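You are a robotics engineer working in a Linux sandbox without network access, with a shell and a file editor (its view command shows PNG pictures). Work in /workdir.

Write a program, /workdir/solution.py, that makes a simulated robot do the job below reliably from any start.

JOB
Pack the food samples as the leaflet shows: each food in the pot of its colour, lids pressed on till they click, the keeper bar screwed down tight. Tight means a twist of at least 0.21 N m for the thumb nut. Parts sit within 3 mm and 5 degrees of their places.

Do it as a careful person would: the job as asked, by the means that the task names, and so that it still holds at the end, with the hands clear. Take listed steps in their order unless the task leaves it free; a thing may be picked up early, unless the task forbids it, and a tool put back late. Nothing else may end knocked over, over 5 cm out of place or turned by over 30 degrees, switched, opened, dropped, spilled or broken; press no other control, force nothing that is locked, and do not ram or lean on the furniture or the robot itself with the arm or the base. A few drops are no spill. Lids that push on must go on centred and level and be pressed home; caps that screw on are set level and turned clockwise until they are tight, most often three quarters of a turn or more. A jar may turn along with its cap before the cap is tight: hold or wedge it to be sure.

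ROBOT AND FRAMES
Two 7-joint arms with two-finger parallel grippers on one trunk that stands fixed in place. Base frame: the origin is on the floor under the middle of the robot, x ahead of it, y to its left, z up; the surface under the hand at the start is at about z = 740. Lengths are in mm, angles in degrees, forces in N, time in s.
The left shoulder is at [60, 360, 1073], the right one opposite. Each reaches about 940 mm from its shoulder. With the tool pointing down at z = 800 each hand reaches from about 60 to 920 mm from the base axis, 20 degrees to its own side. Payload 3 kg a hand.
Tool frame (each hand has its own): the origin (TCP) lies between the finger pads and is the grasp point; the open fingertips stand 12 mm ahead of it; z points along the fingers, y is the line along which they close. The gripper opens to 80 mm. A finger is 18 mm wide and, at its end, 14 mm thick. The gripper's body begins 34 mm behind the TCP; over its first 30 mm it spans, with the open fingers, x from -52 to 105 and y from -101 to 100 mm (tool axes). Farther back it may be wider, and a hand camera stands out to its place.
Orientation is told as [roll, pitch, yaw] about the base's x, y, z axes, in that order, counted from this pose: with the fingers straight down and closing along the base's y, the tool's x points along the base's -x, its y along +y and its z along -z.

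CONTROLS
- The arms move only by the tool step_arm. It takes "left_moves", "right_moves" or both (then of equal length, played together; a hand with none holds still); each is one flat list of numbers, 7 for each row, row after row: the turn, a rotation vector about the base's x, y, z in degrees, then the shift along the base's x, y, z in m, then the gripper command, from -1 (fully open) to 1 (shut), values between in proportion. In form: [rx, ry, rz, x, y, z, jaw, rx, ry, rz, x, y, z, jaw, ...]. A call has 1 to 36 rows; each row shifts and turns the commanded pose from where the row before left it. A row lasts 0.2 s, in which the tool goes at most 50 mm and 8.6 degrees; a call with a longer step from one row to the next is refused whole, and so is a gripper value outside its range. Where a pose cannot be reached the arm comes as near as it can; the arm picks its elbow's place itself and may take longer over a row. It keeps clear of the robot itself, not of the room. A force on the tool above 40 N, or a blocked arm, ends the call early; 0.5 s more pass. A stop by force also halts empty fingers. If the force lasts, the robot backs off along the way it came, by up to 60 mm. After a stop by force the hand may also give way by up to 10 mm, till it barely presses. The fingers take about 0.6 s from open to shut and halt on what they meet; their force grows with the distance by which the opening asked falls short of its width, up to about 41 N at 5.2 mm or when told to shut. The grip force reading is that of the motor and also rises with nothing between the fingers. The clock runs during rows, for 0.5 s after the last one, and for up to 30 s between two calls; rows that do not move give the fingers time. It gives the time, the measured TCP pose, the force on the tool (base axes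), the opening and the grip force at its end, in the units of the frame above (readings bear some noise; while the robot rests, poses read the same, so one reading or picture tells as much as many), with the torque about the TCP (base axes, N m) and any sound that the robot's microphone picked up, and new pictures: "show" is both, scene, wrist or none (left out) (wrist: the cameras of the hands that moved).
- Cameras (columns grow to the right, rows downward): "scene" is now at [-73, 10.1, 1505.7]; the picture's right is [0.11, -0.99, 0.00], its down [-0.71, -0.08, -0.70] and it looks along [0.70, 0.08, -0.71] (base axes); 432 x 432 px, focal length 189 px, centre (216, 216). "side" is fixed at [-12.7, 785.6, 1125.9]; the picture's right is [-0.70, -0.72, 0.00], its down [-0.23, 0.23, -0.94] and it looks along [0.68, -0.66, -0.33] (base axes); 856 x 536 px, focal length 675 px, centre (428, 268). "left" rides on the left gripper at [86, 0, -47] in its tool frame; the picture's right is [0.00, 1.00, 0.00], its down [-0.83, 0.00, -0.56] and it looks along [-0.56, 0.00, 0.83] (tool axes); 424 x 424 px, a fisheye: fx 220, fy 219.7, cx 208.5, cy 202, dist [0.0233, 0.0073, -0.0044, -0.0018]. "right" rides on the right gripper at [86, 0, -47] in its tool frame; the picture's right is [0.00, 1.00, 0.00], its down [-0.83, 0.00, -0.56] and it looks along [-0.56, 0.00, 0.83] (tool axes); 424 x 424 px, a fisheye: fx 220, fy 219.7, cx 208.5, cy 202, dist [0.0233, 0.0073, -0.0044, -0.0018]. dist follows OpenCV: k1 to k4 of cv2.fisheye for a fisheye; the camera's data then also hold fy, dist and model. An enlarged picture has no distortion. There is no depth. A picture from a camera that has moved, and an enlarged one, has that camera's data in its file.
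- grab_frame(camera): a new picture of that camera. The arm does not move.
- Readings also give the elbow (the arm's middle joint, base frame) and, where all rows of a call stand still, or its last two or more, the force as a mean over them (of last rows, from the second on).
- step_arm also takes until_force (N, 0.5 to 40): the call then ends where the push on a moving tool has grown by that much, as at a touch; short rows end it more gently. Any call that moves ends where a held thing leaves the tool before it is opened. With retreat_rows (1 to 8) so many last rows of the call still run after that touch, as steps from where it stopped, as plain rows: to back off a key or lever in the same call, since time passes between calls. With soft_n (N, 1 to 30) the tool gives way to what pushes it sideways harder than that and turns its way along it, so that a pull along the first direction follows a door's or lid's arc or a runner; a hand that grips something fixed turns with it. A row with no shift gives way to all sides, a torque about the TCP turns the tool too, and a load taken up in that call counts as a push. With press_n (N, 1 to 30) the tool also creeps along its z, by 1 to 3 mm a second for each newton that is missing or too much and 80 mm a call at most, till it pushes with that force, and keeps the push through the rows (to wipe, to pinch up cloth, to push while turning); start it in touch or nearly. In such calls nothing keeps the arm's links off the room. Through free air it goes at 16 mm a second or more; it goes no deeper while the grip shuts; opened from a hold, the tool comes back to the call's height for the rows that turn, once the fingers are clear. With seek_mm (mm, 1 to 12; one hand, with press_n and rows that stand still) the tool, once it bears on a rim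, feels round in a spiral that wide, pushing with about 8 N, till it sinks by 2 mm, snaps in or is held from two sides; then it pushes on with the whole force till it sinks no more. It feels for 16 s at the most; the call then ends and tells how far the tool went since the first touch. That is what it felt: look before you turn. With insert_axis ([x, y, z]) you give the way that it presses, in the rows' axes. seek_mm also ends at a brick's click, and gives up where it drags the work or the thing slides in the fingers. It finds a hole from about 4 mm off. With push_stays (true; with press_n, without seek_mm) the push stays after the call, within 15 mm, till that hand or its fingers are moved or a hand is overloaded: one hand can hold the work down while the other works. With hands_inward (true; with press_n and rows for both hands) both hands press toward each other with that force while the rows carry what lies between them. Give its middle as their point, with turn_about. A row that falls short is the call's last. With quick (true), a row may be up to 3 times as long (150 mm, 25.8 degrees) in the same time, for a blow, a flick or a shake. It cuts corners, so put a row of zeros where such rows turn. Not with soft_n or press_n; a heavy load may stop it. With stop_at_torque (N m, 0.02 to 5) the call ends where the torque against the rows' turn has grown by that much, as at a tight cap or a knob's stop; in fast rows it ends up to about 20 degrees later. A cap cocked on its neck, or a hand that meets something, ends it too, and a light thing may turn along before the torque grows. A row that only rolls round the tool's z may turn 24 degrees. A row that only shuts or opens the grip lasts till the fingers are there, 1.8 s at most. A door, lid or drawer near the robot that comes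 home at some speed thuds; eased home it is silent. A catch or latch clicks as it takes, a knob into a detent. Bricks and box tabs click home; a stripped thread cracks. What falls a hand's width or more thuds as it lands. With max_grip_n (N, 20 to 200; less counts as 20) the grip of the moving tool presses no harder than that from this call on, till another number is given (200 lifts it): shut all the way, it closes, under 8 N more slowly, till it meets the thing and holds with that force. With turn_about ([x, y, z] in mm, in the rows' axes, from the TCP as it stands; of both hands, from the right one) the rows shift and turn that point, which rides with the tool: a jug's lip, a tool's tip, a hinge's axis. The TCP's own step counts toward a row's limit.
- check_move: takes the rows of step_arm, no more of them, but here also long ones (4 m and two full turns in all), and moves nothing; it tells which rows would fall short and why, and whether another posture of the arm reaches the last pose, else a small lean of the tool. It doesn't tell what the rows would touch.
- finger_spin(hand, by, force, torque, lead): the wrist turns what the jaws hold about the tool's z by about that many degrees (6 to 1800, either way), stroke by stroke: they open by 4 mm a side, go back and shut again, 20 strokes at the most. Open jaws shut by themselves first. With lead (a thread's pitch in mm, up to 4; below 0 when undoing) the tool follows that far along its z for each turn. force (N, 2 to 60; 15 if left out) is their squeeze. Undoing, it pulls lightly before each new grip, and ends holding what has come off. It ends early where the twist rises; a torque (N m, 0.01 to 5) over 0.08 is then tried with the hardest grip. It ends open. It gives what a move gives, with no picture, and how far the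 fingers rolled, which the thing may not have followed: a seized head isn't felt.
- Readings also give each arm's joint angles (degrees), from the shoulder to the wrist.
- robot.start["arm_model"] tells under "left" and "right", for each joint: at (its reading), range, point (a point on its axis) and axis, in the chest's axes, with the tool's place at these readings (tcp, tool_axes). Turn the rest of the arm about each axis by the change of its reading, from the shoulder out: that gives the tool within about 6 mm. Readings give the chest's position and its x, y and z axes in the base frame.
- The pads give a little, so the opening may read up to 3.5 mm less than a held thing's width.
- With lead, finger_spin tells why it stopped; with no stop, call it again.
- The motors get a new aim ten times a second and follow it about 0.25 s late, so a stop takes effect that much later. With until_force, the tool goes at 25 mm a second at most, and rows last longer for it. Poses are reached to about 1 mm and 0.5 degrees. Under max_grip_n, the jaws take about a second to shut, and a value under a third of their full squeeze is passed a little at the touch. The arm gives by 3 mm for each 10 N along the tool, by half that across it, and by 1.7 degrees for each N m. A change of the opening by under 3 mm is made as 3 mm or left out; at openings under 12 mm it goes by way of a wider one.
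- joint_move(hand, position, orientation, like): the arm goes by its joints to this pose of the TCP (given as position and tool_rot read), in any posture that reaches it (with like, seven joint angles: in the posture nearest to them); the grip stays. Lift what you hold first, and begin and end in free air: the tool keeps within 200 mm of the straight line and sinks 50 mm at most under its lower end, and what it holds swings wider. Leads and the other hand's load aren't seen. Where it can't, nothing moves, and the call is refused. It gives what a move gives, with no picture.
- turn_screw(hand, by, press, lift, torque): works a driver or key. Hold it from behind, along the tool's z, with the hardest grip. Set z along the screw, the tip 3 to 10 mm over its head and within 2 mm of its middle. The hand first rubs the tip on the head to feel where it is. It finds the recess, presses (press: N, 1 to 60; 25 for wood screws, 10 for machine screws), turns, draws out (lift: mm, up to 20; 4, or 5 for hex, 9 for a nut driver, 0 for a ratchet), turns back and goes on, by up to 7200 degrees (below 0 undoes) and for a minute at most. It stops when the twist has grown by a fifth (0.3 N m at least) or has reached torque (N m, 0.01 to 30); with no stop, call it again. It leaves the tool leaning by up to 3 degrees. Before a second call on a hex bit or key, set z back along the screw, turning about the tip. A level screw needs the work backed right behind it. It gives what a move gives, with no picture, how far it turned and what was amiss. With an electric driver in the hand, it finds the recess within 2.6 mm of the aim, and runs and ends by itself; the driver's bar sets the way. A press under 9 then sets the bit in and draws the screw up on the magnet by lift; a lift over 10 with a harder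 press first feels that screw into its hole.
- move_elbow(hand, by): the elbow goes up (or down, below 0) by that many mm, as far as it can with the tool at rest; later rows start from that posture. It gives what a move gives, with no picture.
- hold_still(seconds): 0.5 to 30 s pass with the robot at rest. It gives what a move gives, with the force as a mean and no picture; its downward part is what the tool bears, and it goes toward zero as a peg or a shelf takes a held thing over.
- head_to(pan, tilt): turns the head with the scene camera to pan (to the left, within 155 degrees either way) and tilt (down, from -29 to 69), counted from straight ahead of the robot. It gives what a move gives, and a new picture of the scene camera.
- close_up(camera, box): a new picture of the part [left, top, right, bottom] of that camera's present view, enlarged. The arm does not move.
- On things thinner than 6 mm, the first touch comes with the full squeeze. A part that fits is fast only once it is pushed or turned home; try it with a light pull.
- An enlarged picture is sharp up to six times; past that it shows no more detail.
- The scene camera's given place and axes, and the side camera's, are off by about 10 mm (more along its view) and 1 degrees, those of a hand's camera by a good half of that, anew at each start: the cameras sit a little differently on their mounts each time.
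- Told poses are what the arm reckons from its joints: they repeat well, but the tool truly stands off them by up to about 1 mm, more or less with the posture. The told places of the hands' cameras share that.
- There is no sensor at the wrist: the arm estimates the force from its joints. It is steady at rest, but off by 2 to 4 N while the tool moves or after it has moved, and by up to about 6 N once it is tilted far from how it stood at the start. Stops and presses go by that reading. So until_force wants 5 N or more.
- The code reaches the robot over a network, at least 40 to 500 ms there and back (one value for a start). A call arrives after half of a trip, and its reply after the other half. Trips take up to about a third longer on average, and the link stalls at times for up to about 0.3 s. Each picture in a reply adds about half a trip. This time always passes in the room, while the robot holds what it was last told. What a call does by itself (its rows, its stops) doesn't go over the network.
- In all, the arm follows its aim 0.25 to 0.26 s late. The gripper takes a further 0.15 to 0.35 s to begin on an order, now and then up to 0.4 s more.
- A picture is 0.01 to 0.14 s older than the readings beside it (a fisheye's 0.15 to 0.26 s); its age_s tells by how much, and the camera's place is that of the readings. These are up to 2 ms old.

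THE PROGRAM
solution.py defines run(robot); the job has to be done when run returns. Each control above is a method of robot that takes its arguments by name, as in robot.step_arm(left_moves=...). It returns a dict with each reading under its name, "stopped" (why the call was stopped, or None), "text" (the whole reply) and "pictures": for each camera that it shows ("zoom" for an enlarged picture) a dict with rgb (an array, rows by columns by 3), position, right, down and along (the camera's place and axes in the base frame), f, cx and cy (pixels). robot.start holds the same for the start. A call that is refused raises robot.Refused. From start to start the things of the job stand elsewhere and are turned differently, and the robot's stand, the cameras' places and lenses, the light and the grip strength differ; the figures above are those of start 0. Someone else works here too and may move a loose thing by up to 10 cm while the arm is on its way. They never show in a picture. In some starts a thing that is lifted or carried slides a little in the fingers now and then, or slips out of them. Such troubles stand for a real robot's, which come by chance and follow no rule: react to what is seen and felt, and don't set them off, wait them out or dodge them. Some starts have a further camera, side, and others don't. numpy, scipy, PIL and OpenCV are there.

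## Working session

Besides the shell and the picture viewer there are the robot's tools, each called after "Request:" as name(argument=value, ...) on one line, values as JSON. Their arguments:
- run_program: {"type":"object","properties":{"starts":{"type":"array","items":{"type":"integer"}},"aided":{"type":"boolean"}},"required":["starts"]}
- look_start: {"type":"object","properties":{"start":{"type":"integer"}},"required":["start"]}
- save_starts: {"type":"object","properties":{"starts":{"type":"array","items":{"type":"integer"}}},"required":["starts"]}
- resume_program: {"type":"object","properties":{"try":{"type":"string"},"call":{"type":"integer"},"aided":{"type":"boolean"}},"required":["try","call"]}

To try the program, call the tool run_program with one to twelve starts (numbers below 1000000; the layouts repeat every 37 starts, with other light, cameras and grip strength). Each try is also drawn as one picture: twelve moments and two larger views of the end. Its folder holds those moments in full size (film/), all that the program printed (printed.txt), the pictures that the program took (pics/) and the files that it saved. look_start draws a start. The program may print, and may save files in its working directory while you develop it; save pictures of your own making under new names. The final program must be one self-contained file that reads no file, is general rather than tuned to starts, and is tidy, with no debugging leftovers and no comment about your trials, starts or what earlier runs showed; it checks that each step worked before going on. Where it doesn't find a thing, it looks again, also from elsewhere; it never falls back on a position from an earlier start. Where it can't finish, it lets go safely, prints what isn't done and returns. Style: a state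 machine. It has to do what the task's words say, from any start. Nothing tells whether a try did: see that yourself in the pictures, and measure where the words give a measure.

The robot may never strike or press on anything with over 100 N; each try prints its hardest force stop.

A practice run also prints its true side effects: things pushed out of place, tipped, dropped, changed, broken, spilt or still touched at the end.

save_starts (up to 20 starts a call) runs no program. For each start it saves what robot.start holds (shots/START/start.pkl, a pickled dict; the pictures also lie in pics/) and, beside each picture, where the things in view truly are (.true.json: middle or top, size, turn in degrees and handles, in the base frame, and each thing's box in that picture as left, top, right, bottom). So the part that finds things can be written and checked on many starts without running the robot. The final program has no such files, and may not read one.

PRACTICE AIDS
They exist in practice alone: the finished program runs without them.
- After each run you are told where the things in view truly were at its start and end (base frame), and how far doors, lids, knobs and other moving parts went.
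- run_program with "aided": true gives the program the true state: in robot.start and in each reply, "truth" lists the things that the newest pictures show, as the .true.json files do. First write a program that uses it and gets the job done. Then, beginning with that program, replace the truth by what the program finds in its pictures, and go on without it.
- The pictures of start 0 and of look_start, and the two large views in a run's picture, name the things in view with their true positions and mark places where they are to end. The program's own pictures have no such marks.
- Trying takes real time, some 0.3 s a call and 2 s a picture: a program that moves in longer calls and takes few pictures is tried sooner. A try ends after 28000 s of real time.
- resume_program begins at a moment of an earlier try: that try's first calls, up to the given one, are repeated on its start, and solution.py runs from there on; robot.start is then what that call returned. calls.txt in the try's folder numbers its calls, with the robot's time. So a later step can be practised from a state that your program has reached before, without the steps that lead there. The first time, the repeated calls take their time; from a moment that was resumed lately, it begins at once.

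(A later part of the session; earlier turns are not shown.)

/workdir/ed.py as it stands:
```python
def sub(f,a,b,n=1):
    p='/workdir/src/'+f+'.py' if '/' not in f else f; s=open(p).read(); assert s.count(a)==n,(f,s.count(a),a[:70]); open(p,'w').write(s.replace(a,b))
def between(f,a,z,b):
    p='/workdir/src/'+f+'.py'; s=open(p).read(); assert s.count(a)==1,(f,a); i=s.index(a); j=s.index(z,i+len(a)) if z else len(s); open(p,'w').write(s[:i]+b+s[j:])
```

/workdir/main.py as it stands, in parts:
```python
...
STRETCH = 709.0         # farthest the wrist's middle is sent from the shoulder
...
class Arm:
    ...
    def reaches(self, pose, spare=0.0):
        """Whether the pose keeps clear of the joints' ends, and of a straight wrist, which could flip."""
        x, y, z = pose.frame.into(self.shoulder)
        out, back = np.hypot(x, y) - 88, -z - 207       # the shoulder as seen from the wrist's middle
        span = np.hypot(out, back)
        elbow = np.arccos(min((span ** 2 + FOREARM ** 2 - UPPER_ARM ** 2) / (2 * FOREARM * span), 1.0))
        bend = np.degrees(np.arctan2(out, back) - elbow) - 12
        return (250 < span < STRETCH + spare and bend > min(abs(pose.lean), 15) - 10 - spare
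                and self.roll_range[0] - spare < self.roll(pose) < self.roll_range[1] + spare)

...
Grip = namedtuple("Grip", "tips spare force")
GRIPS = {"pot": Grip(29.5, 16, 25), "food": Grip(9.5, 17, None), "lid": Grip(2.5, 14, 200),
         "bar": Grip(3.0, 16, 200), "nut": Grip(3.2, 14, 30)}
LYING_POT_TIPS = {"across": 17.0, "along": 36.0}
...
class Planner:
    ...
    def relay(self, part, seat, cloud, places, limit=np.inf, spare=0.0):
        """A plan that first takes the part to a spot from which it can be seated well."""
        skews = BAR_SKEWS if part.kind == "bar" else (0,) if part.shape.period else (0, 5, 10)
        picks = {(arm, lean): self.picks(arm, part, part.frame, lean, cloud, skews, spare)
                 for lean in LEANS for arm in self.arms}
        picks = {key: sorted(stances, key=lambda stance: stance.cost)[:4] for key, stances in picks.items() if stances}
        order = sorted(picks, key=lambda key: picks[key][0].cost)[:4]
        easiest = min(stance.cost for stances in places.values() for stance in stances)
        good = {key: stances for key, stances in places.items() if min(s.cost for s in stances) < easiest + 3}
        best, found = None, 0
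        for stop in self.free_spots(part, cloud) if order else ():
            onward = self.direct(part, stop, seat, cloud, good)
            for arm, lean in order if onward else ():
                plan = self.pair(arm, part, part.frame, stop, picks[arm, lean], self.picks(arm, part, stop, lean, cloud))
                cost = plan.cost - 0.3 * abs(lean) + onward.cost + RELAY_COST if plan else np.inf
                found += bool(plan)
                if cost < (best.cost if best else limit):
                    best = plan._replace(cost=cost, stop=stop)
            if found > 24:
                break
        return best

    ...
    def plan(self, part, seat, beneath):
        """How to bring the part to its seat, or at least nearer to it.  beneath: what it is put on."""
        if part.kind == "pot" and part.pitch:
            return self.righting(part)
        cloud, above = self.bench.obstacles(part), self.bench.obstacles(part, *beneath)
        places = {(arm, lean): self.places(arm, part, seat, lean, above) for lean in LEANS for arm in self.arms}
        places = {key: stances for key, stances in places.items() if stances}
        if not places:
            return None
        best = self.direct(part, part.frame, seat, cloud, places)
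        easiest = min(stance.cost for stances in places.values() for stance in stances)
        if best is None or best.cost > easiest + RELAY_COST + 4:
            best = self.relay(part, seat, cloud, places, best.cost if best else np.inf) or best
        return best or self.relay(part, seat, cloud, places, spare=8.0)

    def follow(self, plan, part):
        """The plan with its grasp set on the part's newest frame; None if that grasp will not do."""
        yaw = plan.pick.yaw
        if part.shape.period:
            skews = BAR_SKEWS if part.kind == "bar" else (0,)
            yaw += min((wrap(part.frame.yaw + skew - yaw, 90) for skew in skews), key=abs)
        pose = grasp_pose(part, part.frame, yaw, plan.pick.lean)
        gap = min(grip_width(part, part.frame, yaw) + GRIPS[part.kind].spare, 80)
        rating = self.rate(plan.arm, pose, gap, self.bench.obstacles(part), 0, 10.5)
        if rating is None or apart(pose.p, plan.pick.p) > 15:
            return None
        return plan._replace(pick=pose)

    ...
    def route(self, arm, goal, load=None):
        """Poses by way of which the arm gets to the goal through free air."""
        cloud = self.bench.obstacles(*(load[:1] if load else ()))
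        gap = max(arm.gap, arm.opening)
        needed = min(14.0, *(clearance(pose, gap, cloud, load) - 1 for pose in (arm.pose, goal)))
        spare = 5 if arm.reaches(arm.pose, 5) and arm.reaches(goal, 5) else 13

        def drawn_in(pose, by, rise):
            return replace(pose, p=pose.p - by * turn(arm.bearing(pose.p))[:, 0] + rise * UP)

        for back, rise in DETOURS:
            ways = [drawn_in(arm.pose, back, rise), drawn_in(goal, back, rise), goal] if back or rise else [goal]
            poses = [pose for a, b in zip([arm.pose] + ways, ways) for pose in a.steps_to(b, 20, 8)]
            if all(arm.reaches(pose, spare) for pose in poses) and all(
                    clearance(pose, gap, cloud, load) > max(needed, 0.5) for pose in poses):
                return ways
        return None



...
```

```bash
cd /workdir && cat src/e_bench.py
```

```text
# ---------------------------------------------------------------- what lies on the table

LEAFLET_WIDTH, LEAFLET_HEIGHT, LEAFLET_LEAN = 420.0, 297.0, 31.0
TRAY_SIZE = (238.0, 158.0, 11.0)


def leaflet_point(up, across):
    """A point of the leaflet's face, in the frame of the middle of its lower edge."""
    lean = np.radians(LEAFLET_LEAN)
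    return np.stack([up * np.sin(lean), across, 5.5 + up * np.cos(lean)], -1)


LEAFLET = Shape(leaflet_point(*lattice([0, LEAFLET_HEIGHT], [-LEAFLET_WIDTH / 2, LEAFLET_WIDTH / 2]).T),
                NO_EDGES, np.zeros((0, 3)), 360)


class Map:
    """A level grid over a part of the table."""

    def __init__(self, xs, ys, step):
        self.xs, self.ys, self.step = np.arange(*xs, step), np.arange(*ys, step), step

    def points(self, z):
        return lattice(self.xs, self.ys, [z]).reshape(len(self.xs), len(self.ys), 3)

    def sample(self, view, z, farthest=720):
        points = self.points(z)
        rgb, seen = view.colours(points)
        return rgb, seen & (np.linalg.norm(points - view.eye.p, axis=2) < farthest)

    def mean(self, layer, radius, region, yaw=0.0):
        """At each place, the layer's mean over region(x, y), turned by yaw."""
        offsets = spread(radius, self.step)
        x, y, _ = (lattice(offsets, offsets, [0]) @ turn(yaw)).T
        kernel = region(x, y).reshape(len(offsets), -1).astype(np.float32)
        return cv2.filter2D(layer.astype(np.float32), -1, kernel / kernel.sum(),
                            borderType=cv2.BORDER_CONSTANT)

    def peaks(self, response, count, least, spacing):
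        response = response.copy()
        for _ in range(count):
            i, j = np.unravel_index(response.argmax(), response.shape)
            if response[i, j] < least:
                return
            yield self.xs[i], self.ys[j], float(response[i, j])
            cv2.circle(response, (int(j), int(i)), int(spacing / self.step), -1.0, -1)

    def rectangles(self, inside, around, length, width, yaws, count=1, least=0.0):
        """Places (score, x, y, yaw) of a rectangle that is `inside` within and `around` outside."""
        def depth(x, y):
            return np.maximum(np.abs(x) - length / 2, np.abs(y) - width / 2)

        radius, found = np.hypot(length, width) / 2 + 30, []
        for yaw in yaws:
            response = (self.mean(inside, radius, lambda x, y: (depth(x, y) < 0) & (depth(x, y) > -45), yaw)
                        + self.mean(around, radius, lambda x, y: np.abs(depth(x, y) - 12) < 9, yaw)) / 2
            found += [(score, x, y, yaw) for x, y, score in self.peaks(response, count, least, 80)]
        best = []
        for place in sorted(found, reverse=True):
            if all(apart(place[1:], other[1:]) > 60 for other in best):
                best.append(place)
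        return best[:count]


WORK_AREA = Map((250, 1250), (-650, 850), 4.0)
TABLE_MIDDLE = Map((520, 820), (-400, 600), 10.0)


def table_colour(views):
    """The commonest colour in the middle of the table."""
    pixels = np.vstack([rgb[seen] for rgb, seen in (TABLE_MIDDLE.sample(v, TABLE, 600) for v in views)])
    colour = np.percentile(pixels, 60, axis=0)
    for margin in (0.2, 0.12, 0.1):
        colour = np.median(pixels[np.abs(pixels / colour - 1).max(1) < margin], 0)
    return colour


def bare_table(views):
    """Where any of these views shows the bare table, and where none of them does."""
    bare = covered = False
    for view in views:
        rgb, seen = WORK_AREA.sample(view, TABLE + 3)
        bare = bare | (seen & tinted(rgb, "table") & (rgb[..., 0] < 1.14 * TABLE_COLOUR[0]))
        covered = covered | seen
    return bare, covered & ~bare


def label_match(view, carrier):
    """What share of the labels shows in the colours of the wells, were the carrier to lie like this."""
    hits = []
    for colour, (x, y) in WELLS.items():
        rgb, seen = view.colours(carrier.out(lattice(x + spread(28, 7), np.sign(y) * np.array([79, 84, 89]),
                                                     [CARRIER_TOP])))
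        hits += list(tinted(rgb, colour) & seen)
    return np.mean(hits)


def fit_empty_carrier(view, guess, reach):
    """For a camera that is not calibrated yet: the height and tilt are left free as well."""
    frame = search(view, CARRIER, guess, reach, (-3, 0, 3), spread(18, 6), 2.0)
    return refine(view, CARRIER, frame, (10, 10, 10, 1, 1, 3), (4, 2.5, 1.5, 1.5))


def find_carrier(views):
    """The carrier's frame, from views that may be taken from afar; None if they do not show it."""
    best, found = 0.2, None
    for view in views:
        rgb, seen = WORK_AREA.sample(view, TABLE + CARRIER_TOP, 560)
        slate = seen & tinted(rgb, "slate")
        for _, x, y, yaw in WORK_AREA.rectangles(slate, seen & ~slate, 250, 170, range(0, 180, 6), 1, 0.6):
            fit = fit_empty_carrier(view, Frame.at(x, y, TABLE, yaw), 20)
            for frame in (fit.frame, fit.frame @ Frame.at(0, 0, 0, 180)):
                score = fit.support * label_match(view, frame)
                if score > best:
                    best, found = score, Frame.at(*frame.p[:2], TABLE, frame.yaw)
    return found


def find_leaflet(views, bare, covered):
    """The frame of the middle of the leaflet's lower edge, x pointing away from its face."""
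    def plate(x, y):
        return (x > 0) & (x < 130) & (np.abs(y) < LEAFLET_WIDTH / 2)

    def margin(x, y):
        return (x > -25) & (x < 100) & (np.abs(y) < LEAFLET_WIDTH / 2 + 30) & ~plate(x, y)

    places = []
    for yaw in spread(36, 3):
        response = WORK_AREA.mean(covered, 270, plate, yaw) + WORK_AREA.mean(bare, 270, margin, yaw)
        places += [(score, x, y, yaw) for x, y, score in WORK_AREA.peaks(response, 1, 1.35, 0)]
    if not places:
        return None
    _, x, y, yaw = max(places)
    shifts, best = lattice(spread(18, 2), spread(18, 2), [0]), []
    for frame in (Frame.at(x, y, TABLE, yaw + angle) for angle in spread(3, 1)):
        score = sum(view.edge_score(*edges_of(view, LEAFLET, frame)[1:], shifts, 1.0)[0] for view in views)
        best.append((score.max(), frame.moved(shifts[score.argmax()])))
    return max(best, key=lambda entry: entry[0])[1]


def within(frame, points, length, width):
    local = frame.into(points)
    return (np.abs(local[..., 0]) < length / 2) & (np.abs(local[..., 1]) < width / 2)


def solid(shape):
    """Points over a part's sides and top, to test the hand's clearance against."""
    length, width, height = shape.size[0], shape.size[1], shape.hull[:, 2].max()
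    if shape is BAR:
        return shape.hull
    if shape.pitch == 90:
        return np.vstack([shape.hull, shape.hull * [0, 1, 1]])
    radius = max(length, width) / 2 * (1.25 if shape.period == 90 else 1.0)
    height += 1.8 * (shape is POT)
    levels = np.arange(height, 2, -13)
    return np.vstack([ring(radius, z, int(radius)) for z in levels] + [ring(radius / 2, height, 8)])


def hollowness(view, end):
    """How much darker a pot's end is within its rim: 0 for its base, 1 for its mouth."""
    (inside, _), (rim, _) = view.colours(end.out(POT.skin * [1, 1, 0])), view.colours(end.out(ring(23.1, 0)))
    return float(np.clip(4 * (np.median(rim.max(1)) / max(np.median(inside, 0).max(), 1.0) - 1), 0, 1))


@dataclass(eq=False)
class Part:
    name: str
    kind: str                   # pot, food, lid, bar or nut
    form: Shape                 # as it stands upright
    colour: str
    frame: Frame = None         # None while it is not known where it is
    pitch: int = 0              # how far it is tipped over
    seen_from: float = np.inf   # distance of the camera that gave the frame
    seated: bool = False

    @property
    def shape(self):
        return tipped(self.form, self.pitch)

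    @property
    def tint(self):
        return f"inside {self.colour}" if self.shape is POT else self.colour

    @property
    def postures(self):
        """The ways in which it may come to rest after a fall."""
        pitches = {"pot": (0, 90, 180), "food": (0,) if self.form.period else (0, 90)}.get(self.kind, (0,))
        return [replace(self, pitch=pitch) for pitch in pitches]

    @property
    def radius(self):
        return self.shape.size[1] / 2

    @property
    def height(self):
        return self.shape.hull[:, 2].max()

    @property
    def roughness(self):
        """By how many pixels its outline may miss that of its shape."""
        return 1.3 if self.kind == "food" else 0.8

    def track(self, view, guess, reach, turns=(0.0,)):
        """Fit it near the guess by its edges alone."""
        pixel = np.linalg.norm(guess.p + self.height * UP - view.eye.p) / view.focal[0]
        return refine(view, self.shape, search(view, self.shape, guess, reach, turns),
                      (5, 5, 0, 0, 0, 8 * bool(self.shape.period)), agree=self.roughness * max(1.0, 0.7 / pixel))

    def track_in_hand(self, view, held, enough):
        """Fit it in the tool frame, near where it was held: it may have slid or swung between the pads."""
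        best = None
        for x, z, pitch in sorted(lattice([0, -4, 4], [0, 3, 6, 9], [0, -7, 7]), key=lambda v: np.abs(v).sum()):
            fit = refine(view, self.shape, view.tool @ Frame.at(x, 0, z, 0, pitch) @ held,
                         (3, 0.3, 3, 0, 3, 0), agree=1.2)
            best = fit if best is None or fit.support > best.support else best
            if best.support >= enough:
                break
        return best._replace(frame=view.tool.inverse() @ best.frame)


Sighting = namedtuple("Sighting", "score name pitch frame distance")


class Bench:
    """Where everything is, as far as the cameras have shown."""

    def __init__(self, shoulders):
        self.shoulders = shoulders
        self.carrier = self.leaflet = self.tray = self.stand = None
        self.spots = []         # places on the table top, each with how far it is known to reach round them
        self.pots = {c: Part(f"{c} pot", "pot", POT, c) for c in WELLS}
        self.foods = {c: Part(name, "food", shape, "rice" if c == "white" else c)
                      for c, (name, shape) in FOODS.items()}
        self.lids = [Part("lid", "lid", LID, "blue") for _ in WELLS]
        self.bar = Part("keeper bar", "bar", BAR, "white")
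        self.nut = Part("thumb nut", "nut", NUT, "brass")
        self.parts = [*self.pots.values(), *self.foods.values(), *self.lids, self.bar, self.nut]

    def find_furniture(self, views):
        self.leaflet = find_leaflet(views, *bare_table(views)) or self.leaflet
        self.find_tray(views)

    def find_tray(self, views):
        bare, covered = bare_table(views)
        points = WORK_AREA.points(TABLE)
        other = within(self.carrier, points, *CARRIER_SIZE)
        if self.leaflet:
            other |= within(self.leaflet @ Frame.at(250, 0, 0), points, 500, LEAFLET_WIDTH + 60)
        for _, x, y, yaw in WORK_AREA.rectangles(covered & ~other, bare, *TRAY_SIZE[:2], range(0, 180, 3), 1, 0.75):
            self.tray = Frame.at(x, y, TABLE, yaw)

    def loaded_carrier(self, view, frame):
        """The carrier's shape, with the edges of it and of its load that show were it at this frame."""
        eye, covered, marks = frame.into(view.eye.p), np.zeros_like(view.clear), []

        def uncovered(edges):
            return edges[view.read(covered, view.project(frame.out(edges[:, :3])), cv2.INTER_NEAREST) == 0]

        load = [(part, self.carrier.inverse() @ part.frame) for part in self.parts
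                if part.seated and part.kind != "food"]
        for part, seat in sorted(load, key=lambda entry: (-round(entry[1].p[2]), apart(entry[1].p, eye))):
            edges = part.shape.marks if part.kind == "pot" else part.shape.edges(seat.into(eye))
            marks.append(uncovered(np.hstack([seat.out(edges[:, :3]), edges[:, 3:] @ seat.axes.T])))
            view.paint(covered, (frame @ seat).out(part.shape.hull), 1)
        return replace(CARRIER, marks=np.vstack(marks + [uncovered(CARRIER.marks)]))

    def fit_carrier(self, view, reach, swing, blur):
        pixel = np.linalg.norm(self.carrier.out([0, 0, POT_RIM]) - view.eye.p) / view.focal[0]
        frame = search(view, self.loaded_carrier(view, self.carrier), self.carrier, reach,
                       spread(swing, blur), blur=blur)
        shape = self.loaded_carrier(view, frame)
        fit = refine(view, shape, search(view, shape, frame, 2 * blur, (-1, 0, 1)),
                     (5, 5, 0, 0, 0, 3), (3, 1.5, 1.5), agree=np.clip(0.8 / pixel, 0.8, 1.3))
        note("carrier", reach, fit.frame.p - self.carrier.p, fit.frame.yaw - self.carrier.yaw, fit.support, fit.count)
        return fit if fit.count > 60 else fit._replace(support=0.0)

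    def locate_carrier(self, view):
        """Measure the carrier anew, also if it has been moved; its load goes along.  False if it is not seen."""
        fit = self.fit_carrier(view, 4, 1, 1.5)
        if fit.support < 0.55:
            fit = max(self.fit_carrier(view, 24, 6, 1.5), self.fit_carrier(view, 112, 36, 3.0),
                      key=lambda wider: wider.support)
        if fit.support < 0.55:
            return False
        for part in self.parts:
            if part.seated:
                part.frame = fit.frame @ (self.carrier.inverse() @ part.frame)
        self.carrier = fit.frame
        return True

    @staticmethod
    def filled(view, pot):
        """Whether something brighter than its wall lies in the pot; None if the view does not tell."""
        floor = pot.frame.out(np.vstack([ring(radius, 25, 12) for radius in (4, 8, 12)]))
        mouth = pot.frame.out([0, 0, 45])
        crossing = floor + (view.eye.p - floor) * ((mouth[2] - floor[:, 2:]) / (view.eye.p[2] - floor[:, 2:]))
        (inside, seen), (wall, _), (rim, _) = (
            view.colours(points) for points in (floor, pot.frame.out(POT.skin), pot.frame.out(ring(23.1, 45))))
        seen &= np.linalg.norm(crossing - mouth, axis=1) < 19.5
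        if seen.sum() < 5:
            return None
        contrast = np.percentile(inside[seen].max(1), 70) - np.percentile(wall.max(1), 25)
        note("filled", pot.name, contrast / np.median(rim.max(1)), seen.sum())
        return bool(contrast > 0.16 * np.median(rim.max(1)))

    def floors(self, part, point):
        """Heights of what a loose part may rest on at this place."""
        if part.kind == "bar":
            return [TABLE + BAR_RESTS, TABLE]
        if within(self.carrier, point, *CARRIER_SIZE):
            return [TABLE + CARRIER_TOP, TABLE + WELL_FLOOR]
        if self.tray and within(self.tray, point, TRAY_SIZE[0] - 16, TRAY_SIZE[1] - 16):
            return [TABLE + TRAY_FLOOR]
        return [TABLE]

    def find_spots(self, views):
        """Note where there is table top: among the things, and where it shows beside or behind them."""
        def depth(mask):
            return cv2.distanceTransform(np.pad(mask, 1).astype(np.uint8), cv2.DIST_L2, 5)[1:-1, 1:-1] * WORK_AREA.step

        things = np.array([part.frame.p for part in self.parts if part.frame] + [self.carrier.p])
        points = WORK_AREA.points(TABLE)
        corners = ((things - points[0, 0])[:, 1::-1] / WORK_AREA.step).astype(np.int32)
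        among = cv2.fillConvexPoly(np.zeros(points.shape[:2], np.uint8), cv2.convexHull(corners), 1)
        outside = cv2.distanceTransform(1 - among, cv2.DIST_L2, 5) * WORK_AREA.step
        shown = bare_table(views)[0] & (outside < 300) & (points[..., 0] > things[:, 0].min())
        margins = depth((outside < 30) | shown)
        self.spots = [(spot, margin) for spot, margin in zip(points[::8, ::8].reshape(-1, 3), margins[::8, ::8].ravel())
                      if margin > 30 and self.open_to_arms(spot)]

    def open_to_arms(self, point):
        """Whether a part could lie here: within reach, and not behind the leaflet."""
        hidden = self.leaflet and within(self.leaflet @ Frame.at(400, 0, 0), point, 800, LEAFLET_WIDTH)
        return not hidden and min(apart(point, shoulder) for shoulder in self.shoulders) < 915

    @staticmethod
    def likeness(view, part, frame):
        """How well the colours in and round the part's outline suit it, from 0 to 1."""
        shape = part.shape
        rgb, seen = view.colours(frame.out(shape.skin))
        if seen.mean() < 0.4:
            return 0.0
        share, own = tinted(rgb, part.tint)[seen].mean(), np.median(rgb[seen], 0)
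        if shape is POT:
            rim, _ = view.colours(frame.out(ring(23.1, 45)))
            near = np.linalg.norm(frame.p - view.eye.p) < 260
            return max(share * hollowness(view, frame.moved(45 * UP)),
                       near * tinted(rim, f"rim {part.colour}").mean() * 0.8)
        if part.kind == "pot":
            facing = unit(frame.into(view.eye.p) - shape.middle) @ shape.axis
            end = frame @ Frame.at(*(shape.middle + np.sign(facing) * 22 * shape.axis), 0, part.pitch)
            wrong = abs((facing > 0) - hollowness(view, end))
            plain = np.clip(2.5 * abs(facing) - 0.5, 0, 1)
            share = min(1.4 * share, 1.0) * (1 - 0.7 * (plain * wrong + (1 - plain) * 0.4))
        if part.kind == "nut":
            hole, _ = view.colours(frame.out([[0, 0, 15.0]]))
            share *= 1.0 if hole.max() < 0.85 * own.max() else 0.3
        _, points, _ = edges_of(view, replace(shape, marks=NO_EDGES), frame)
        rgb, seen = view.colours(points + 6 * unit(points - frame.out(shape.middle)) * [1, 1, 0.5])
        pale = part.tint in ("white", "rice")
        same = np.linalg.norm(rgb - own, axis=1) < 16 if pale else tinted(rgb, part.tint)
        return share * np.clip(1.25 - 2 * (same & seen).mean(), 0, 1)

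    def measure(self, view, part, guess, reach):
        """The part's frame near the guess, and how sure that is, from 0 to 1."""
        swing, step = {"food": (min(part.shape.period / 2, 90), 9), "bar": (4, 2)}.get(part.kind, (27, 9))
        fit = part.track(view, guess, reach, spread(swing * bool(part.shape.period), step))
        return fit.frame, float(fit.support * self.likeness(view, part, fit.frame))

    @staticmethod
    def candidates(area, part, mask, seen):
        """Places (x, y, yaws) at which the mask of the part's colour has about its size."""
        if part.kind == "bar":
            return [(x, y, [yaw]) for _, x, y, yaw in
                    area.rectangles(mask, seen & ~mask, 220, 54, range(0, 180, 6), 2, 0.75)]
        inner, outer = {"pot": (0, 20), "lid": (20, 28)}.get(part.kind, (0, 12))
        response = (area.mean(mask, outer, lambda x, y: (np.hypot(x, y) >= inner) & (np.hypot(x, y) < outer))
                    - area.mean(mask, outer + 24, lambda x, y: np.abs(np.hypot(x, y) - outer - 17) < 6) * 0.8)
        yaws = range(0, 360, 45) if part.kind == "pot" and part.shape.period else [0]
        return [(x, y, yaws) for x, y, _ in area.peaks(response, 10, 0.3, 2.4 * outer)]

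    def sighting(self, view, part, point, yaws):
        """The best fit of the part on the ray through this point of its colour."""
        level = part.height / 2 if part.kind == "food" or part.pitch else part.height
        ray, fits = point - view.eye.p, []
        for floor in self.floors(part, point):
            x, y, _ = point + ray * (floor + level - point[2]) / ray[2]
            fits += [self.measure(view, part, Frame.at(x, y, floor, yaw), 11) for yaw in yaws]
        frame, score = max(fits, key=lambda fit: fit[1])
        if part.kind == "food":     # most likely it stands upright on its tray
            score *= (1.0 if frame.p[2] == TABLE + TRAY_FLOOR else 0.7) * (0.8 if part.pitch else 1.0)
        return Sighting(score, part.name, part.pitch, frame, np.linalg.norm(frame.p - view.eye.p))

    def sightings(self, view, parts, lost):
        """Every place in this view that looks like one of these parts.  The lost one may have fallen."""
        x, y, z = view.eye.p
        farthest = min(2.2 * (z - TABLE), 560)
        area = Map((x - farthest, x + farthest), (y - farthest, y + farthest), 3.0)
        explained, found = np.zeros_like(view.clear), []
        if self.leaflet:
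            view.paint(explained, self.leaflet.out(LEAFLET.hull), 1)
        for part in self.parts:
            if part.seated:
                view.paint(explained, part.frame.out(part.shape.hull), 1)
        sought = list({part.name: part for part in parts}.values()) + (lost.postures[1:] if lost else [])
        for kind, level in (("pot", 45), ("lid", 11), ("bar", 20), ("nut", 12), ("food", 17)):
            rgb, seen = area.sample(view, TABLE + level, farthest)
            seen &= view.read(explained, view.project(area.points(TABLE + level)), cv2.INTER_NEAREST) == 0
            for part in (part for part in sought if part.kind == kind):
                for u, v, yaws in self.candidates(area, part, seen & tinted(rgb, part.tint), seen):
                    point, strayed = np.array([u, v, TABLE + level]), lost and part.name == lost.name
                    if not self.open_to_arms(point) or (
                            not strayed and within(self.carrier, point, *np.add(CARRIER_SIZE, part.radius))):
                        continue
                    sighting = self.sighting(view, part, point, yaws)
                    if sighting.score > 0.25:
                        found.append(sighting)
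                    if sighting.score > 0.55 and kind != "food":
                        view.paint(explained, sighting.frame.out(part.shape.hull), 1)
        return found

    def update(self, views, lost=None):
        """Take up where these views show the loose parts to be."""
        loose, groups = [part for part in self.parts if not part.seated and not part.pitch], []
        for sighting in sorted((s for view in views for s in self.sightings(view, loose, lost)),
                               key=lambda s: -s.score):
            group = next((g for g in groups if (g[0].name, g[0].pitch) == (sighting.name, sighting.pitch)
                          and apart(g[0].frame.p, sighting.frame.p) < 14), None)
            groups.append([sighting]) if group is None else group.append(sighting)
        ranked = sorted((max(group, key=lambda s: s.score / (1 if s.pitch else s.distance))._replace(
            score=group[0].score + 0.2 * sum(s.score for s in group[1:])) for group in groups), key=lambda s: -s.score)
        if lost:
            note("lost", lost.name, *[f"{s.pitch}:{s.frame.p.round()} y{s.frame.yaw:.0f} {s.score:.2f}" for s in ranked if s.name == lost.name][:5])

        def stays(part):
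            return [s for s in ranked if s.name == part.name and apart(s.frame.p, part.frame.p) < 20]

        def gone(part):
            return not stays(part) and any(view.shows(part.frame.out(part.shape.hull)) for view in views)

        unknown = [part for part in loose if part.frame is None]
        moved = [part for part in loose if part.frame is not None and gone(part)]
        for part in loose:
            if part.frame is not None and stays(part) and stays(part)[0].score > 0.45:
                best = stays(part)[0]
                if best.distance < part.seen_from or apart(best.frame.p, part.frame.p) > 8:
                    part.frame, part.seen_from = best.frame, best.distance
        for sighting in ranked:
            part = next((p for p in moved * (sighting.score > 0.6) + unknown if p.name == sighting.name), None)
            if part and sighting.score > 0.5 * bool(lost) and not any(
                    apart(other.frame.p, sighting.frame.p) < 0.8 * (other.radius + part.radius)
                    for other in self.parts if other.frame is not None and other not in moved):
                part.frame, part.pitch, part.seen_from = sighting.frame, sighting.pitch, sighting.distance
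                (moved if part in moved else unknown).remove(part)
        if self.bar.frame and self.bar.frame.p[2] == TABLE + BAR_RESTS:
            self.stand = self.bar.frame

    def obstacles(self, *without):
        """Points over everything that stands on the table, but for these parts."""
        posts = [lattice([x], [0], np.arange(top, CARRIER_TOP, -6)) + ring(4, 0, 6)[:, None]
                 for x, top in ((-41, PIN_TOP), (0, STUD_TOP), (41, PIN_TOP))]
        clouds = [self.carrier.out(post.reshape(-1, 3)) for post in posts]
        clouds.append(self.carrier.out(lattice(spread(125, 12.5), spread(94, 11.75), [CARRIER_TOP])))
        if self.leaflet:
            face = leaflet_point(*lattice(np.arange(0, LEAFLET_HEIGHT + 25, 13), spread(LEAFLET_WIDTH / 2 + 7, 15.5)).T)
            stand = lattice(np.arange(20, 170, 20), [-LEAFLET_WIDTH / 2 - 7, LEAFLET_WIDTH / 2 + 7], [6])
            clouds.append(self.leaflet.out(np.vstack([face, stand]) - [7, 0, 0]))
        if self.tray:
            rim = lattice(spread(TRAY_SIZE[0] / 2, 11.9), spread(TRAY_SIZE[1] / 2, 11.28), [TRAY_SIZE[2]])
            clouds.append(self.tray.out(rim[(np.abs(rim[:, :2]) > np.array(TRAY_SIZE[:2]) / 2 - 3).any(1)]))
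        if self.stand:
            clouds.append(self.stand.out(np.vstack([lattice([-76, -66, 66, 76], spread(30, 10), [0]),
                                                    lattice(spread(60, 15), [-8, 8], [-8])])))
        clouds += [part.frame.out(solid(part.shape)) for part in self.parts
                   if part.frame is not None and part not in without]
        return np.vstack(clouds)
```

```bash
cd /workdir && cp -r src src_v5 && python3 - <<'E'
from ed import *
# 1 far lid
sub('b_arm','250 < span < STRETCH + spare and','250 < span < STRETCH + 0.8 * spare and')
sub('f_plan','spare=8.0)','spare=11.0)')
sub('f_plan','0, 10.5)','0, 13)')
sub('f_plan','arm.reaches(goal, 5) else 13','arm.reaches(goal, 5) else 16')
sub('f_plan','(0, 5, 10)','(0, 3, 6, 9, 12)')
# 3 nut grip
sub('f_plan','Grip(3.2, 14, 30)','Grip(6.2, 14, 30)')
E
grep -n "NUT\|STUD_TOP\|PIN_TOP\|BAR_SEAT" src/d_shapes.py; grep -n "hop\|nut" runs/040_start32/log.txt | tail -50; cat runs/042_start29/log.txt | head -40
```

```text
6:LID_SEAT, BAR_SEAT, PIN_TOP, STUD_TOP = 43.0, 56.0, 71.0, 84.0
99:NUT = Shape(lathe((15, 4), (15, 15.5)), ring_edge(4, 16, 14), ring(9.5, 16, 16))
29:   [52] hop [0. 0. 0.] -4.90 [0.36 0.02] [2.3 1.5 0.4]
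49:   [75] hop [0. 0. 0.] -3.80 [ 0.24 -0.9 ] [-0.9  1.1 -0.8]
79:   [105] hop [0. 0. 0.] -4.50 [0.16 0.64] [0.5 0.4 1.5]
115:   [143] hop [0. 0. 0.] -4.00 [ 0.23 -0.19] [ 1.6 -0.2 -0.3]
135:   [166] hop [0. 0. 0.] -4.80 [0.38 0.34] [0.  1.  0.2]
156:   [189] hop [0. 0. 0.] -3.60 [ 0.08 -0.35] [ 2.  -0.3  0.4]
286:   [331] hop [0. 0. 0.] -5.21 [-0.42 -0.52] [ 0.5  1.3 -0.9]
315:   [363] hop [0. 0. 0.] -6.50 [0.19 0.01] [ 0.7 -0.7  3.5]
344:   [395] hop [0. 0. 0.] -4.60 [-0.28  0.47] [ 0.4  1.7 -0.7]
371:   [425] hop [0. 0. 0.] -4.70 [ 0.27 -0.37] [ 0.2 -1.1  1.2]
396:   [451] hop [0. 0. 0.] -4.19 [ 0.41 -0.07] [-0.9  0.8  0.4]
437:   [497] hop [0. 0. 0.] -4.30 [0.46 0.06] [-1.2  1.4 -0.3]
465:   [528] hop [0. 0. 0.] -4.11 [-0.18  1.1 ] [ 1.5  2.3 -1.3]
466:   [530] hop [0. 0. 0.] -4.00 [0.42 0.2 ] [ 0.2  1.2 -1.6]
472:[536] CHOOSE ('nut', None) t=1075
474:   [536] plan thumb nut 0 left 0.85 <[502. -68. 756.] y-15 l0> <[653.   6. 822.] y-43 l0> None
476:   [539] sight thumb nut [501.21 -68.32 740.  ] [ 0. -0.  0.] -0.00 True
479:   [541] sight thumb nut [501.84 -68.02 740.  ] [0.63 0.31 0.  ] -0.00 True
487:   [554] hop [0. 0. 0.] 0.50 [0.55 0.05] [-0.7  0.2 -0.3]
489:   [559] hop [1.04 0.6  0.  ] 0.40 [-0.29 -0.45] [-0.3  0.8 -0.4]
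491:   [564] hop [0.  1.2 0. ] 0.31 [ 0.55 -0.25] [-0.6  1.3 -0.3]
493:   [569] hop [-1.04  0.6   0.  ] 0.39 [0.69 0.15] [-0.3  0.4  0. ]
495:   [574] hop [-1.04 -0.6   0.  ] 0.19 [0.29 0.15] [-0.6 -0.1 -0.1]
497:   [579] hop [-0.  -1.2  0. ] -0.00 [0.85 0.05] [-1.6 -0.4  1.6]
499:   [584] hop [ 1.04 -0.6   0.  ] -1.18 [ 0.91 -1.15] [-0.5 -2.1  1.6]
501:   [589] hop [2.32 0.62 0.  ] -0.01 [-0.17 -0.38] [-0.8  1.4  0.5]
503:   [594] hop [1.7 1.7 0. ] 0.09 [ 1.05 -0.95] [-0.6  1.1  0. ]
505:   [599] hop [0.62 2.32 0.  ] -0.08 [ 0.33 -0.37] [0.2 1.6 0.7]
507:   [604] hop [-0.62  2.32  0.  ] -0.10 [0.47 0.13] [-0.9  1.9  0.9]
509:   [609] hop [-1.7  1.7  0. ] 0.00 [-0.06 -0.55] [-0.2  0.8  0.5]
511:   [614] hop [-2.32  0.62  0.  ] -0.00 [0.96 0.22] [ 0.4 -0.1 -0.6]
513:   [619] hop [-2.32 -0.62  0.  ] 0.20 [0.16 0.07] [0.6 1.4 0.2]
515:   [624] hop [-1.7 -1.7  0. ] -0.10 [ 0.54 -0.16] [ 0.3  1.3 -0.5]
517:   [629] hop [-0.62 -2.32  0.  ] -0.11 [-0.33 -0.04] [-0.5  0.  -0.1]
518:   [634] hop [ 0.62 -2.32  0.  ] -4.39 [ 1.13 -0.34] [ 3.  -0.8  0.1]
565:   [767] inspect lid 0.75 0.9 lid 0.61 0.9 lid 0.59 1.3 lid 0.57 1.6 lid 0.77 0.1 lid 0.66 0.9 bar 0.86 0.5 nut 0.87 0.7
[220] CHOOSE ('food', 'white') t=0
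[220] SEARCH  t=0
   [225] << move_elbow None left hand out of reach, approached as far as the arm can: row 1
   [228] << move_elbow None left hand out of reach, approached as far as the arm can: row 1
   [230] lost rice 90:[ 493. -251.  744.] y-12 0.77 0:[ 498. -259.  744.] y-0 0.75 90:[291. 162. 740.] y-86 0.39 0:[ 178. -109.  740.] y-0 0.38 0:[368. -56. 740.] y-0 0.30
   [237] lost rice 0:[ 496. -253.  744.] y-0 1.30 90:[ 493. -251.  744.] y-12 1.17 90:[291. 162. 740.] y-86 0.39 0:[ 178. -109.  740.] y-0 0.38 90:[ 363. -190.  740.] y-68 0.35
[237] APPROACH  t=457
   [237] plan rice 0 left 0.67 <[ 496. -253.  766.] y0 l0> <[713. 216. 806.] y-10 l0> None
   [239] << move_elbow None left hand out of reach, approached as far as the arm can: row 1
   [241] score 0.93
   [241] sight rice [ 495.64 -253.71  744.  ] [-0.11 -0.04  0.  ] -0.00 True
[241] GRASP  t=475
   [243] support 0.86 56
   [243] sight rice [ 496.98 -253.95  744.  ] [ 1.35 -0.24  0.  ] -0.00 True
   [246] pinch 25.88 27.80 10.80
   [246] gripped 27.80 29.92 10.80 [-0.38  0.35 -0.8 ]
   [247] held [-1.3   0.53 21.2 ] [0.96 0.91 0.  ] -0.00 0.82 34
[249] CARRY  t=488
   [251] carrier 4 [-0.11 -0.09  0.  ] 0.03 0.91 265
[251] SEAT  t=493
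   [255] released [-0.8 -1.4  0.4] 36.80 
[257] CHECK  t=501
   [258] carrier 4 [-0.25 -0.26  0.  ] 0.01 0.90 325
   [258] filled white pot 0.36 33
[258] CHOOSE  t=502
[258] INSPECT  t=502
```

```bash
cd /workdir && cat tr.py | head -70; cat t11.py | head -60
```

```text
from off import *
import main
class Rb: pass
def load(run):
    d=sorted(glob.glob(f'/workdir/runs/{run}*'),key=len)[0]; calls,snaps,base=pickle.load(open(d+'/trace.pkl','rb')); return d,calls,snaps,base
class Trace:
    def __init__(s,run): s.d,s.calls,s.snaps,s.base=load(run); f=sorted((x for x in glob.glob(s.d+'/pics/*.png')),key=lambda x:int(os.path.basename(x).split('_')[0])); L=s.looks(); s.files=dict(zip(L,f[max(len(f)-len(L),0):]))
    def reply(s,n):
        r=dict(s.calls[n-1-s.base][2]); r['pictures']={c:{**p,'rgb':cv2.imread(s.files[n])[...,::-1]} for c,p in r.get('pictures',{}).items()}; return r
    def job(s,n,state=None):
        c=[x for x in s.snaps if x[0]<=n and (state is None or x[1]==state)][-1]; r=Rb(); r.start=s.reply(c[0]) if c[0]>s.base else None; r.Refused=KeyError; return restore(c[2],r)
    def view(s,n,job=None):
        job=job or s.job(n); r=s.reply(n); side=list(r['pictures'])[0]
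        return mkview(r['pictures'][side],r,side,[a for a in job.arms if a.side==side][0].lens)
    def spots(s):
        n=[n for n,st,_ in s.snaps if st=='CHOOSE'][0]; j=s.job(n,'CHOOSE'); j.bench.find_spots([s.view(k,j) for k in s.looks()[:6]]); return j.bench.spots
    def looks(s): return [i+1+s.base for i,c in enumerate(s.calls) if c[2].get('pictures')]

def full(v,k=1.0): return cv2.resize(np.clip(v.rgb,0,255).astype(np.uint8)[...,::-1],None,fx=k,fy=k,interpolation=cv2.INTER_CUBIC)
from off import *
NM={'carrot round':'orange','chicken bite':'brown','rice ball':'white','watermelon cube':'red','chayote cube':'green','small corn round':'yellow'}
class R: pass
for s in (map(int,sys.argv[1:]) if sys.argv[1:] else range(37)):
    r=R(); r.start=pickle.load(open(f'shots/{s}/start.pkl','rb')); arms=[Arm(r,'left'),Arm(r,'right')]
    B=Bench([a.shoulder for a in arms]); T=truth(s); k=0; t0=time.time()
    for t in T:
        n=t['name']; F=Frame.at(*t['centre'][:2],t['foot_top_z'][0],t['yaw'])
        if n=='sample carrier': B.carrier=F
        elif 'sample pot' in n: B.pots[n.split()[0]].frame=F
        elif n in NM: B.foods[NM[n]].frame=F
        elif 'bar' in n: B.bar.frame=F
        elif 'lid' in n and k<6: B.lids[k].frame=F; k+=1
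    B.tray=Frame.at(*np.mean([f.frame.p for f in B.foods.values()],0)[:2],740,B.foods['orange'].frame.yaw)
    hull=cv2.convexHull(np.array([p.frame.p[:2] for p in B.parts if p.frame],np.float32)); B.spots=[(s,50) for s in lattice(np.arange(300,950,32),np.arange(-500,750,32),[740]) if cv2.pointPolygonTest(hull,(s[0],s[1]),False)>=0]
    B.stand=B.bar.frame; P=Planner(B,arms); out=[]; l0=B.lids[0].frame
    steps=[(B.pots[c],(*WELLS[c],7),[]) for c in WELLS]+[(B.foods[c],(*WELLS[c],45),[B.pots[c]]) for c in WELLS]+[(B.lids[i],(*WELLS[c],43),[B.pots[c]]) for i,c in enumerate(WELLS)]+[(B.bar,(0,0,56),B.lids),(B.nut,(0,0,66),[B.bar])]
    for part,at,ben in steps:
        if part.kind!="bar" and os.environ.get("BAR"): part.frame=B.carrier@Frame.at(*at).moved([0,0,-34*(part.kind=="food")]); part.seated=True; continue
        if part.frame is None: part.frame=Frame.at(*l0.p)
        seat=B.carrier@Frame.at(*at); txt=''
        for i in range(3):
            pl=P.plan(part,seat,ben)
            if pl is None: txt+='NONE'; break
            txt+=pl.arm.side[0]+(str(pl.pick.lean) if pl.pick.lean else '')
            txt+="(%d)"%wrap(pl.pick.yaw-part.frame.yaw,180) if part.kind=="bar" else ""
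            if pl.stop is None: break
            txt+=str(pl.stop.p[:2])+"%d"%pl.stop.yaw
            part.frame=pl.stop; txt+='>'
        part.frame=seat if part.kind!='food' else seat.moved([0,0,-34]); part.seated=True; out.append(txt)
    print(s,' '.join(out[:6]),'|',' '.join(out[6:12]),'|',' '.join(out[12:18]),'|',*out[18:],'%.0fs'%(time.time()-t0))
```

```bash
cd /workdir && sed -n 472,566p runs/040_start32/log.txt | grep -v "hop\|<< step_arm"; cat src/d_shapes.py | sed -n 1,125p
```

```text
[536] CHOOSE ('nut', None) t=1075
[536] APPROACH  t=1075
   [536] plan thumb nut 0 left 0.85 <[502. -68. 756.] y-15 l0> <[653.   6. 822.] y-43 l0> None
   [539] score 0.91
   [539] sight thumb nut [501.21 -68.32 740.  ] [ 0. -0.  0.] -0.00 True
[539] GRASP  t=1086
   [541] support 0.79 70
   [541] sight thumb nut [501.84 -68.02 740.  ] [0.63 0.31 0.  ] -0.00 True
   [544] gripped 28.80 29.94 27.70 [-0.14 -0.38 -0.4 ]
   [545] held [-2.74 -0.08 15.29] [ 2.46 -1.06  0.  ] 0.00 0.88 48
[547] CARRY  t=1101
   [549] in hand [0.69 0.17 0.29] 0.52 0.94 1.00 49 28.80
   [549] carrier 4 [ 0.06 -0.29  0.  ] -0.18 0.82 449
[549] SEAT  t=1104
   [636] down -0.20 [ 0.9 -0.1  0.4]
[636] SPIN  t=1212
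   [637] spin 720.00 5 [653.3   5.7 825.4] 44.80
   [638] spin 720.00 5 [652.8   5.6 823.1] 44.80
   [639] << finger_spin the twist at the wrist rose to the torque asked for
   [639] spin 664.00 6 [652.    4.9 820.9] 44.50
[639] TIGHTEN  t=1392
   [656] stroke 27.70 [0.26 0.06 0.07 0.07 0.23 0.16 0.12 0.17 0.14 0.04] 1.80 7.70 0 0
   [659] carrier 4 [7.88 0.75 0.  ] 2.69 0.34 421
   [659] carrier 24 [-1.74 -3.22  0.  ] 7.21 0.43 392
   [659] carrier 112 [-1.7  -0.98  0.  ] 9.69 0.66 377
   [659] twist 0.19 True False
   [674] stroke 3.20 [0.04 0.12 0.2  0.24 0.09 0.12 0.11 0.15 0.16 0.01] 0.80 9.40 0 0
   [677] carrier 4 [0.34 0.06 0.  ] 0.02 0.73 387
   [677] twist 0.27 False False
   [692] stroke -21.70 [0.15 0.23 0.23 0.33 0.25 0.19 0.26 0.56 0.38 0.28] 0.30 11.80 0 0
   [695] carrier 4 [-0.18 -0.11  0.  ] -0.06 0.62 386
   [695] twist 0.37 False False
   [710] stroke -46.90 [0.23 0.34 0.11 0.27 0.32 0.55 0.37 0.29 0.25 0.46] 0.50 9.60 0 0
   [713] carrier 4 [0.75 0.1  0.  ] -0.65 0.72 408
   [713] twist 0.37 False False
   [726] stroke -71.50 [0.27 0.13 0.31 0.07 0.18 0.39 0.4  0.27 0.34 0.19] 0.90 7.70 6 2
   [729] carrier 4 [-0.07 -0.05  0.  ] 0.14 0.76 338
   [729] twist 0.43 False False
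   [742] stroke -96.40 [ 0.07  0.17  0.25  0.13  0.15  0.12 -0.01 -0.11  0.13  0.29] 2.10 6.80 12 8
   [745] carrier 4 [-0.31 -0.28  0.  ] 0.18 0.74 337
   [745] twist 0.27 True False
   [759] stroke -122.40 [ 0.5   0.25  0.32  0.28  0.22  0.21  0.18  0.13  0.06 -0.01] 2.20 6.30 16 12
   [762] carrier 4 [-0.2   0.08  0.  ] 0.42 0.73 395
   [762] twist 0.37 True False
[765] CHOOSE  t=1558
[765] INSPECT  t=1558
   [767] carrier 4 [0.35 0.32 0.  ] -0.49 0.78 599
   [767] inspect lid 0.75 0.9 lid 0.61 0.9 lid 0.59 1.3 lid 0.57 1.6 lid 0.77 0.1 lid 0.66 0.9 bar 0.86 0.5 nut 0.87 0.7

# ---------------------------------------------------------------- the parts

NO_EDGES = np.zeros((0, 6))
CARRIER_TOP, WELL_FLOOR, POT_FLOOR, POT_RIM = 24.0, 7.0, 11.0, 52.0      # above the table
LID_SEAT, BAR_SEAT, PIN_TOP, STUD_TOP = 43.0, 56.0, 71.0, 84.0
TRAY_FLOOR, BAR_RESTS = 4.0, 12.0
CARRIER_SIZE = (250.0, 188.0)
WELLS = {"orange": (82, 46), "brown": (0, 46), "white": (-82, 46),
         "red": (82, -46), "green": (0, -46), "yellow": (-82, -46)}


def lathe(*profile):
    return np.vstack([ring(radius, z, 48) for radius, z in profile])


def lump(length, width, height, power):
    """A rounded box: power 2 is an ellipsoid, higher powers have sharper corners."""
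    around, up = np.radians(lattice(np.arange(0, 360, 7.5), np.arange(-82.5, 83, 15))).T
    rays = np.stack([np.cos(up) * np.cos(around), np.cos(up) * np.sin(around), np.sin(up)], 1)
    points = rays / np.linalg.norm(rays, power, axis=1, keepdims=True)
    return (points + UP) * [length / 2, width / 2, height / 2]


def slab(length, width, height):
    return lattice(np.linspace(-length / 2, length / 2, 23), [-width / 2, 0, width / 2], [0, height])


@dataclass(frozen=True, eq=False)
class Shape:
    """The look of a part; its origin lies under its middle."""
    hull: np.ndarray            # points whose convex hull is its silhouette
    marks: np.ndarray           # edges on its top face
    skin: np.ndarray            # points at which its colour shows
    period: float = 0.0         # turn after which it looks the same; 0 if it is round
    pitch: float = 0.0          # how far its top is tipped toward x

    @property
    def size(self):
        return np.ptp(self.hull, axis=0)

    @property
    def middle(self):
        return (self.hull.min(0) + self.hull.max(0)) / 2

    @property
    def axis(self):
        return turn(0, self.pitch)[:, 2]

    def edges(self, eye, count=56):
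        """Its edges as seen from eye, all in its own frame."""
        if not len(self.hull):
            return self.marks
        rays = self.hull - eye
        ahead = unit(np.clip(0, rays.min(0), rays.max(0)))
        shadow = rays @ np.linalg.svd([ahead])[2][1:].T / np.maximum(rays @ ahead, 1.0)[:, None]
        loop = self.hull[cv2.convexHull(shadow.astype(np.float32), returnPoints=False).ravel()]
        legs = np.roll(loop, -1, 0) - loop
        lengths = np.linalg.norm(np.cross(legs, unit(loop - eye)), axis=1)
        run = (np.arange(count) + 0.5) / count * lengths.sum()
        leg = np.searchsorted(np.cumsum(lengths), run)
        share = 1 - (np.cumsum(lengths)[leg] - run) / lengths[leg]
        silhouette = np.hstack([loop[leg] + share[:, None] * legs[leg], unit(legs[leg])])
        return np.vstack([silhouette, self.marks[unit(eye - self.marks[:, :3]) @ self.axis > 0.2]])


@lru_cache(maxsize=None)
def tipped(shape, pitch):
    """The shape of a round part that has fallen: at pitch 90 it lies on its side, at 180 on its head."""
    if not pitch:
        return shape
    axes = turn(0, pitch)
    hull = (shape.hull - shape.middle) @ axes.T
    hull = hull - hull[:, 2].min() * UP
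    top = Frame(hull[:, 2].max() / 2 * UP - axes @ shape.middle, axes)
    marks = np.hstack([top.out(shape.marks[:, :3]), shape.marks[:, 3:] @ axes.T])
    skin = ring(0.3 * shape.size[1], 0.9 * hull[:, 2].max(), 16)
    return Shape(hull, marks, skin, 360 * (pitch < 180), pitch)


def carrier_marks():
    z = CARRIER_TOP
    marks = [line_edge((x, -90, z), (x, 90, z), 20) for x in (-125, 125)]
    for x, y in WELLS.values():
        side = np.sign(y)
        marks += [ring_edge(25.8, z, 28, (x, y)),
                  line_edge((x - 32, side * 75.5, z), (x + 32, side * 75.5, z), 12)]
        marks += [line_edge((end, side * 78, z), (end, side * 91, z), 4) for end in (x - 33.2, x + 33.2)]
    return np.vstack(marks)


def food_shape(hull, period=0.0):
    return Shape(hull, NO_EDGES, ring(0.28 * np.ptp(hull[:, 1]), 0.85 * hull[:, 2].max(), 16), period)


CARRIER = Shape(np.zeros((0, 3)), carrier_marks(), np.zeros((0, 3)), 360)
POT = Shape(lathe((24.9, 1), (24.9, 43.2)), ring_edge(21.5, 45, 40), np.vstack([ring(7, 45, 6), ring(15, 45, 14)]))
LID = Shape(lathe((28.6, 0.8), (28.6, 12.2)), ring_edge(21, 12.2, 40), ring(24.8, 13, 24))
NUT = Shape(lathe((15, 4), (15, 15.5)), ring_edge(4, 16, 14), ring(9.5, 16, 16))
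BAR = Shape(slab(220, 54, 10), np.vstack([ring_edge(4.75, 10, 14, (x, 0)) for x in (-41, 0, 41)]),
            lattice(np.arange(-90, 91, 30), [-15, 15], [10]), 180)
FOODS = {"orange": ("carrot", food_shape(lathe((13, 2), (13.3, 20.7)))),
         "brown": ("chicken", food_shape(lump(29.5, 24.8, 23.5, 2.75), 180)),
         "white": ("rice", food_shape(lump(30, 30, 24.7, 2.45))),
         "red": ("watermelon", food_shape(lump(23.3, 23.3, 22.5, 13), 90)),
         "green": ("chayote", food_shape(lump(23.4, 23.4, 21.5, 12), 90)),
         "yellow": ("corn", food_shape(lathe((15.2, 2.5), (15.2, 19))))}


# ---------------------------------------------------------------- measuring

Fit = namedtuple("Fit", "frame support count")      # support: share of the seen edge points that agree


def edges_of(view, shape, frame):
    local = shape.edges(frame.into(view.eye.p))
    return local[:, :3], frame.out(local[:, :3]), local[:, 3:] @ frame.axes.T


def nudged(frame, change):
    return frame @ Frame(change[:3], Rotation.from_rotvec(change[3:6], degrees=True).as_matrix())


def search(view, shape, guess, reach, turns=(0.0,), depths=(0.0,), blur=1.0):
    """The frame near the guess at which the shape's edges are best backed by the picture."""
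```

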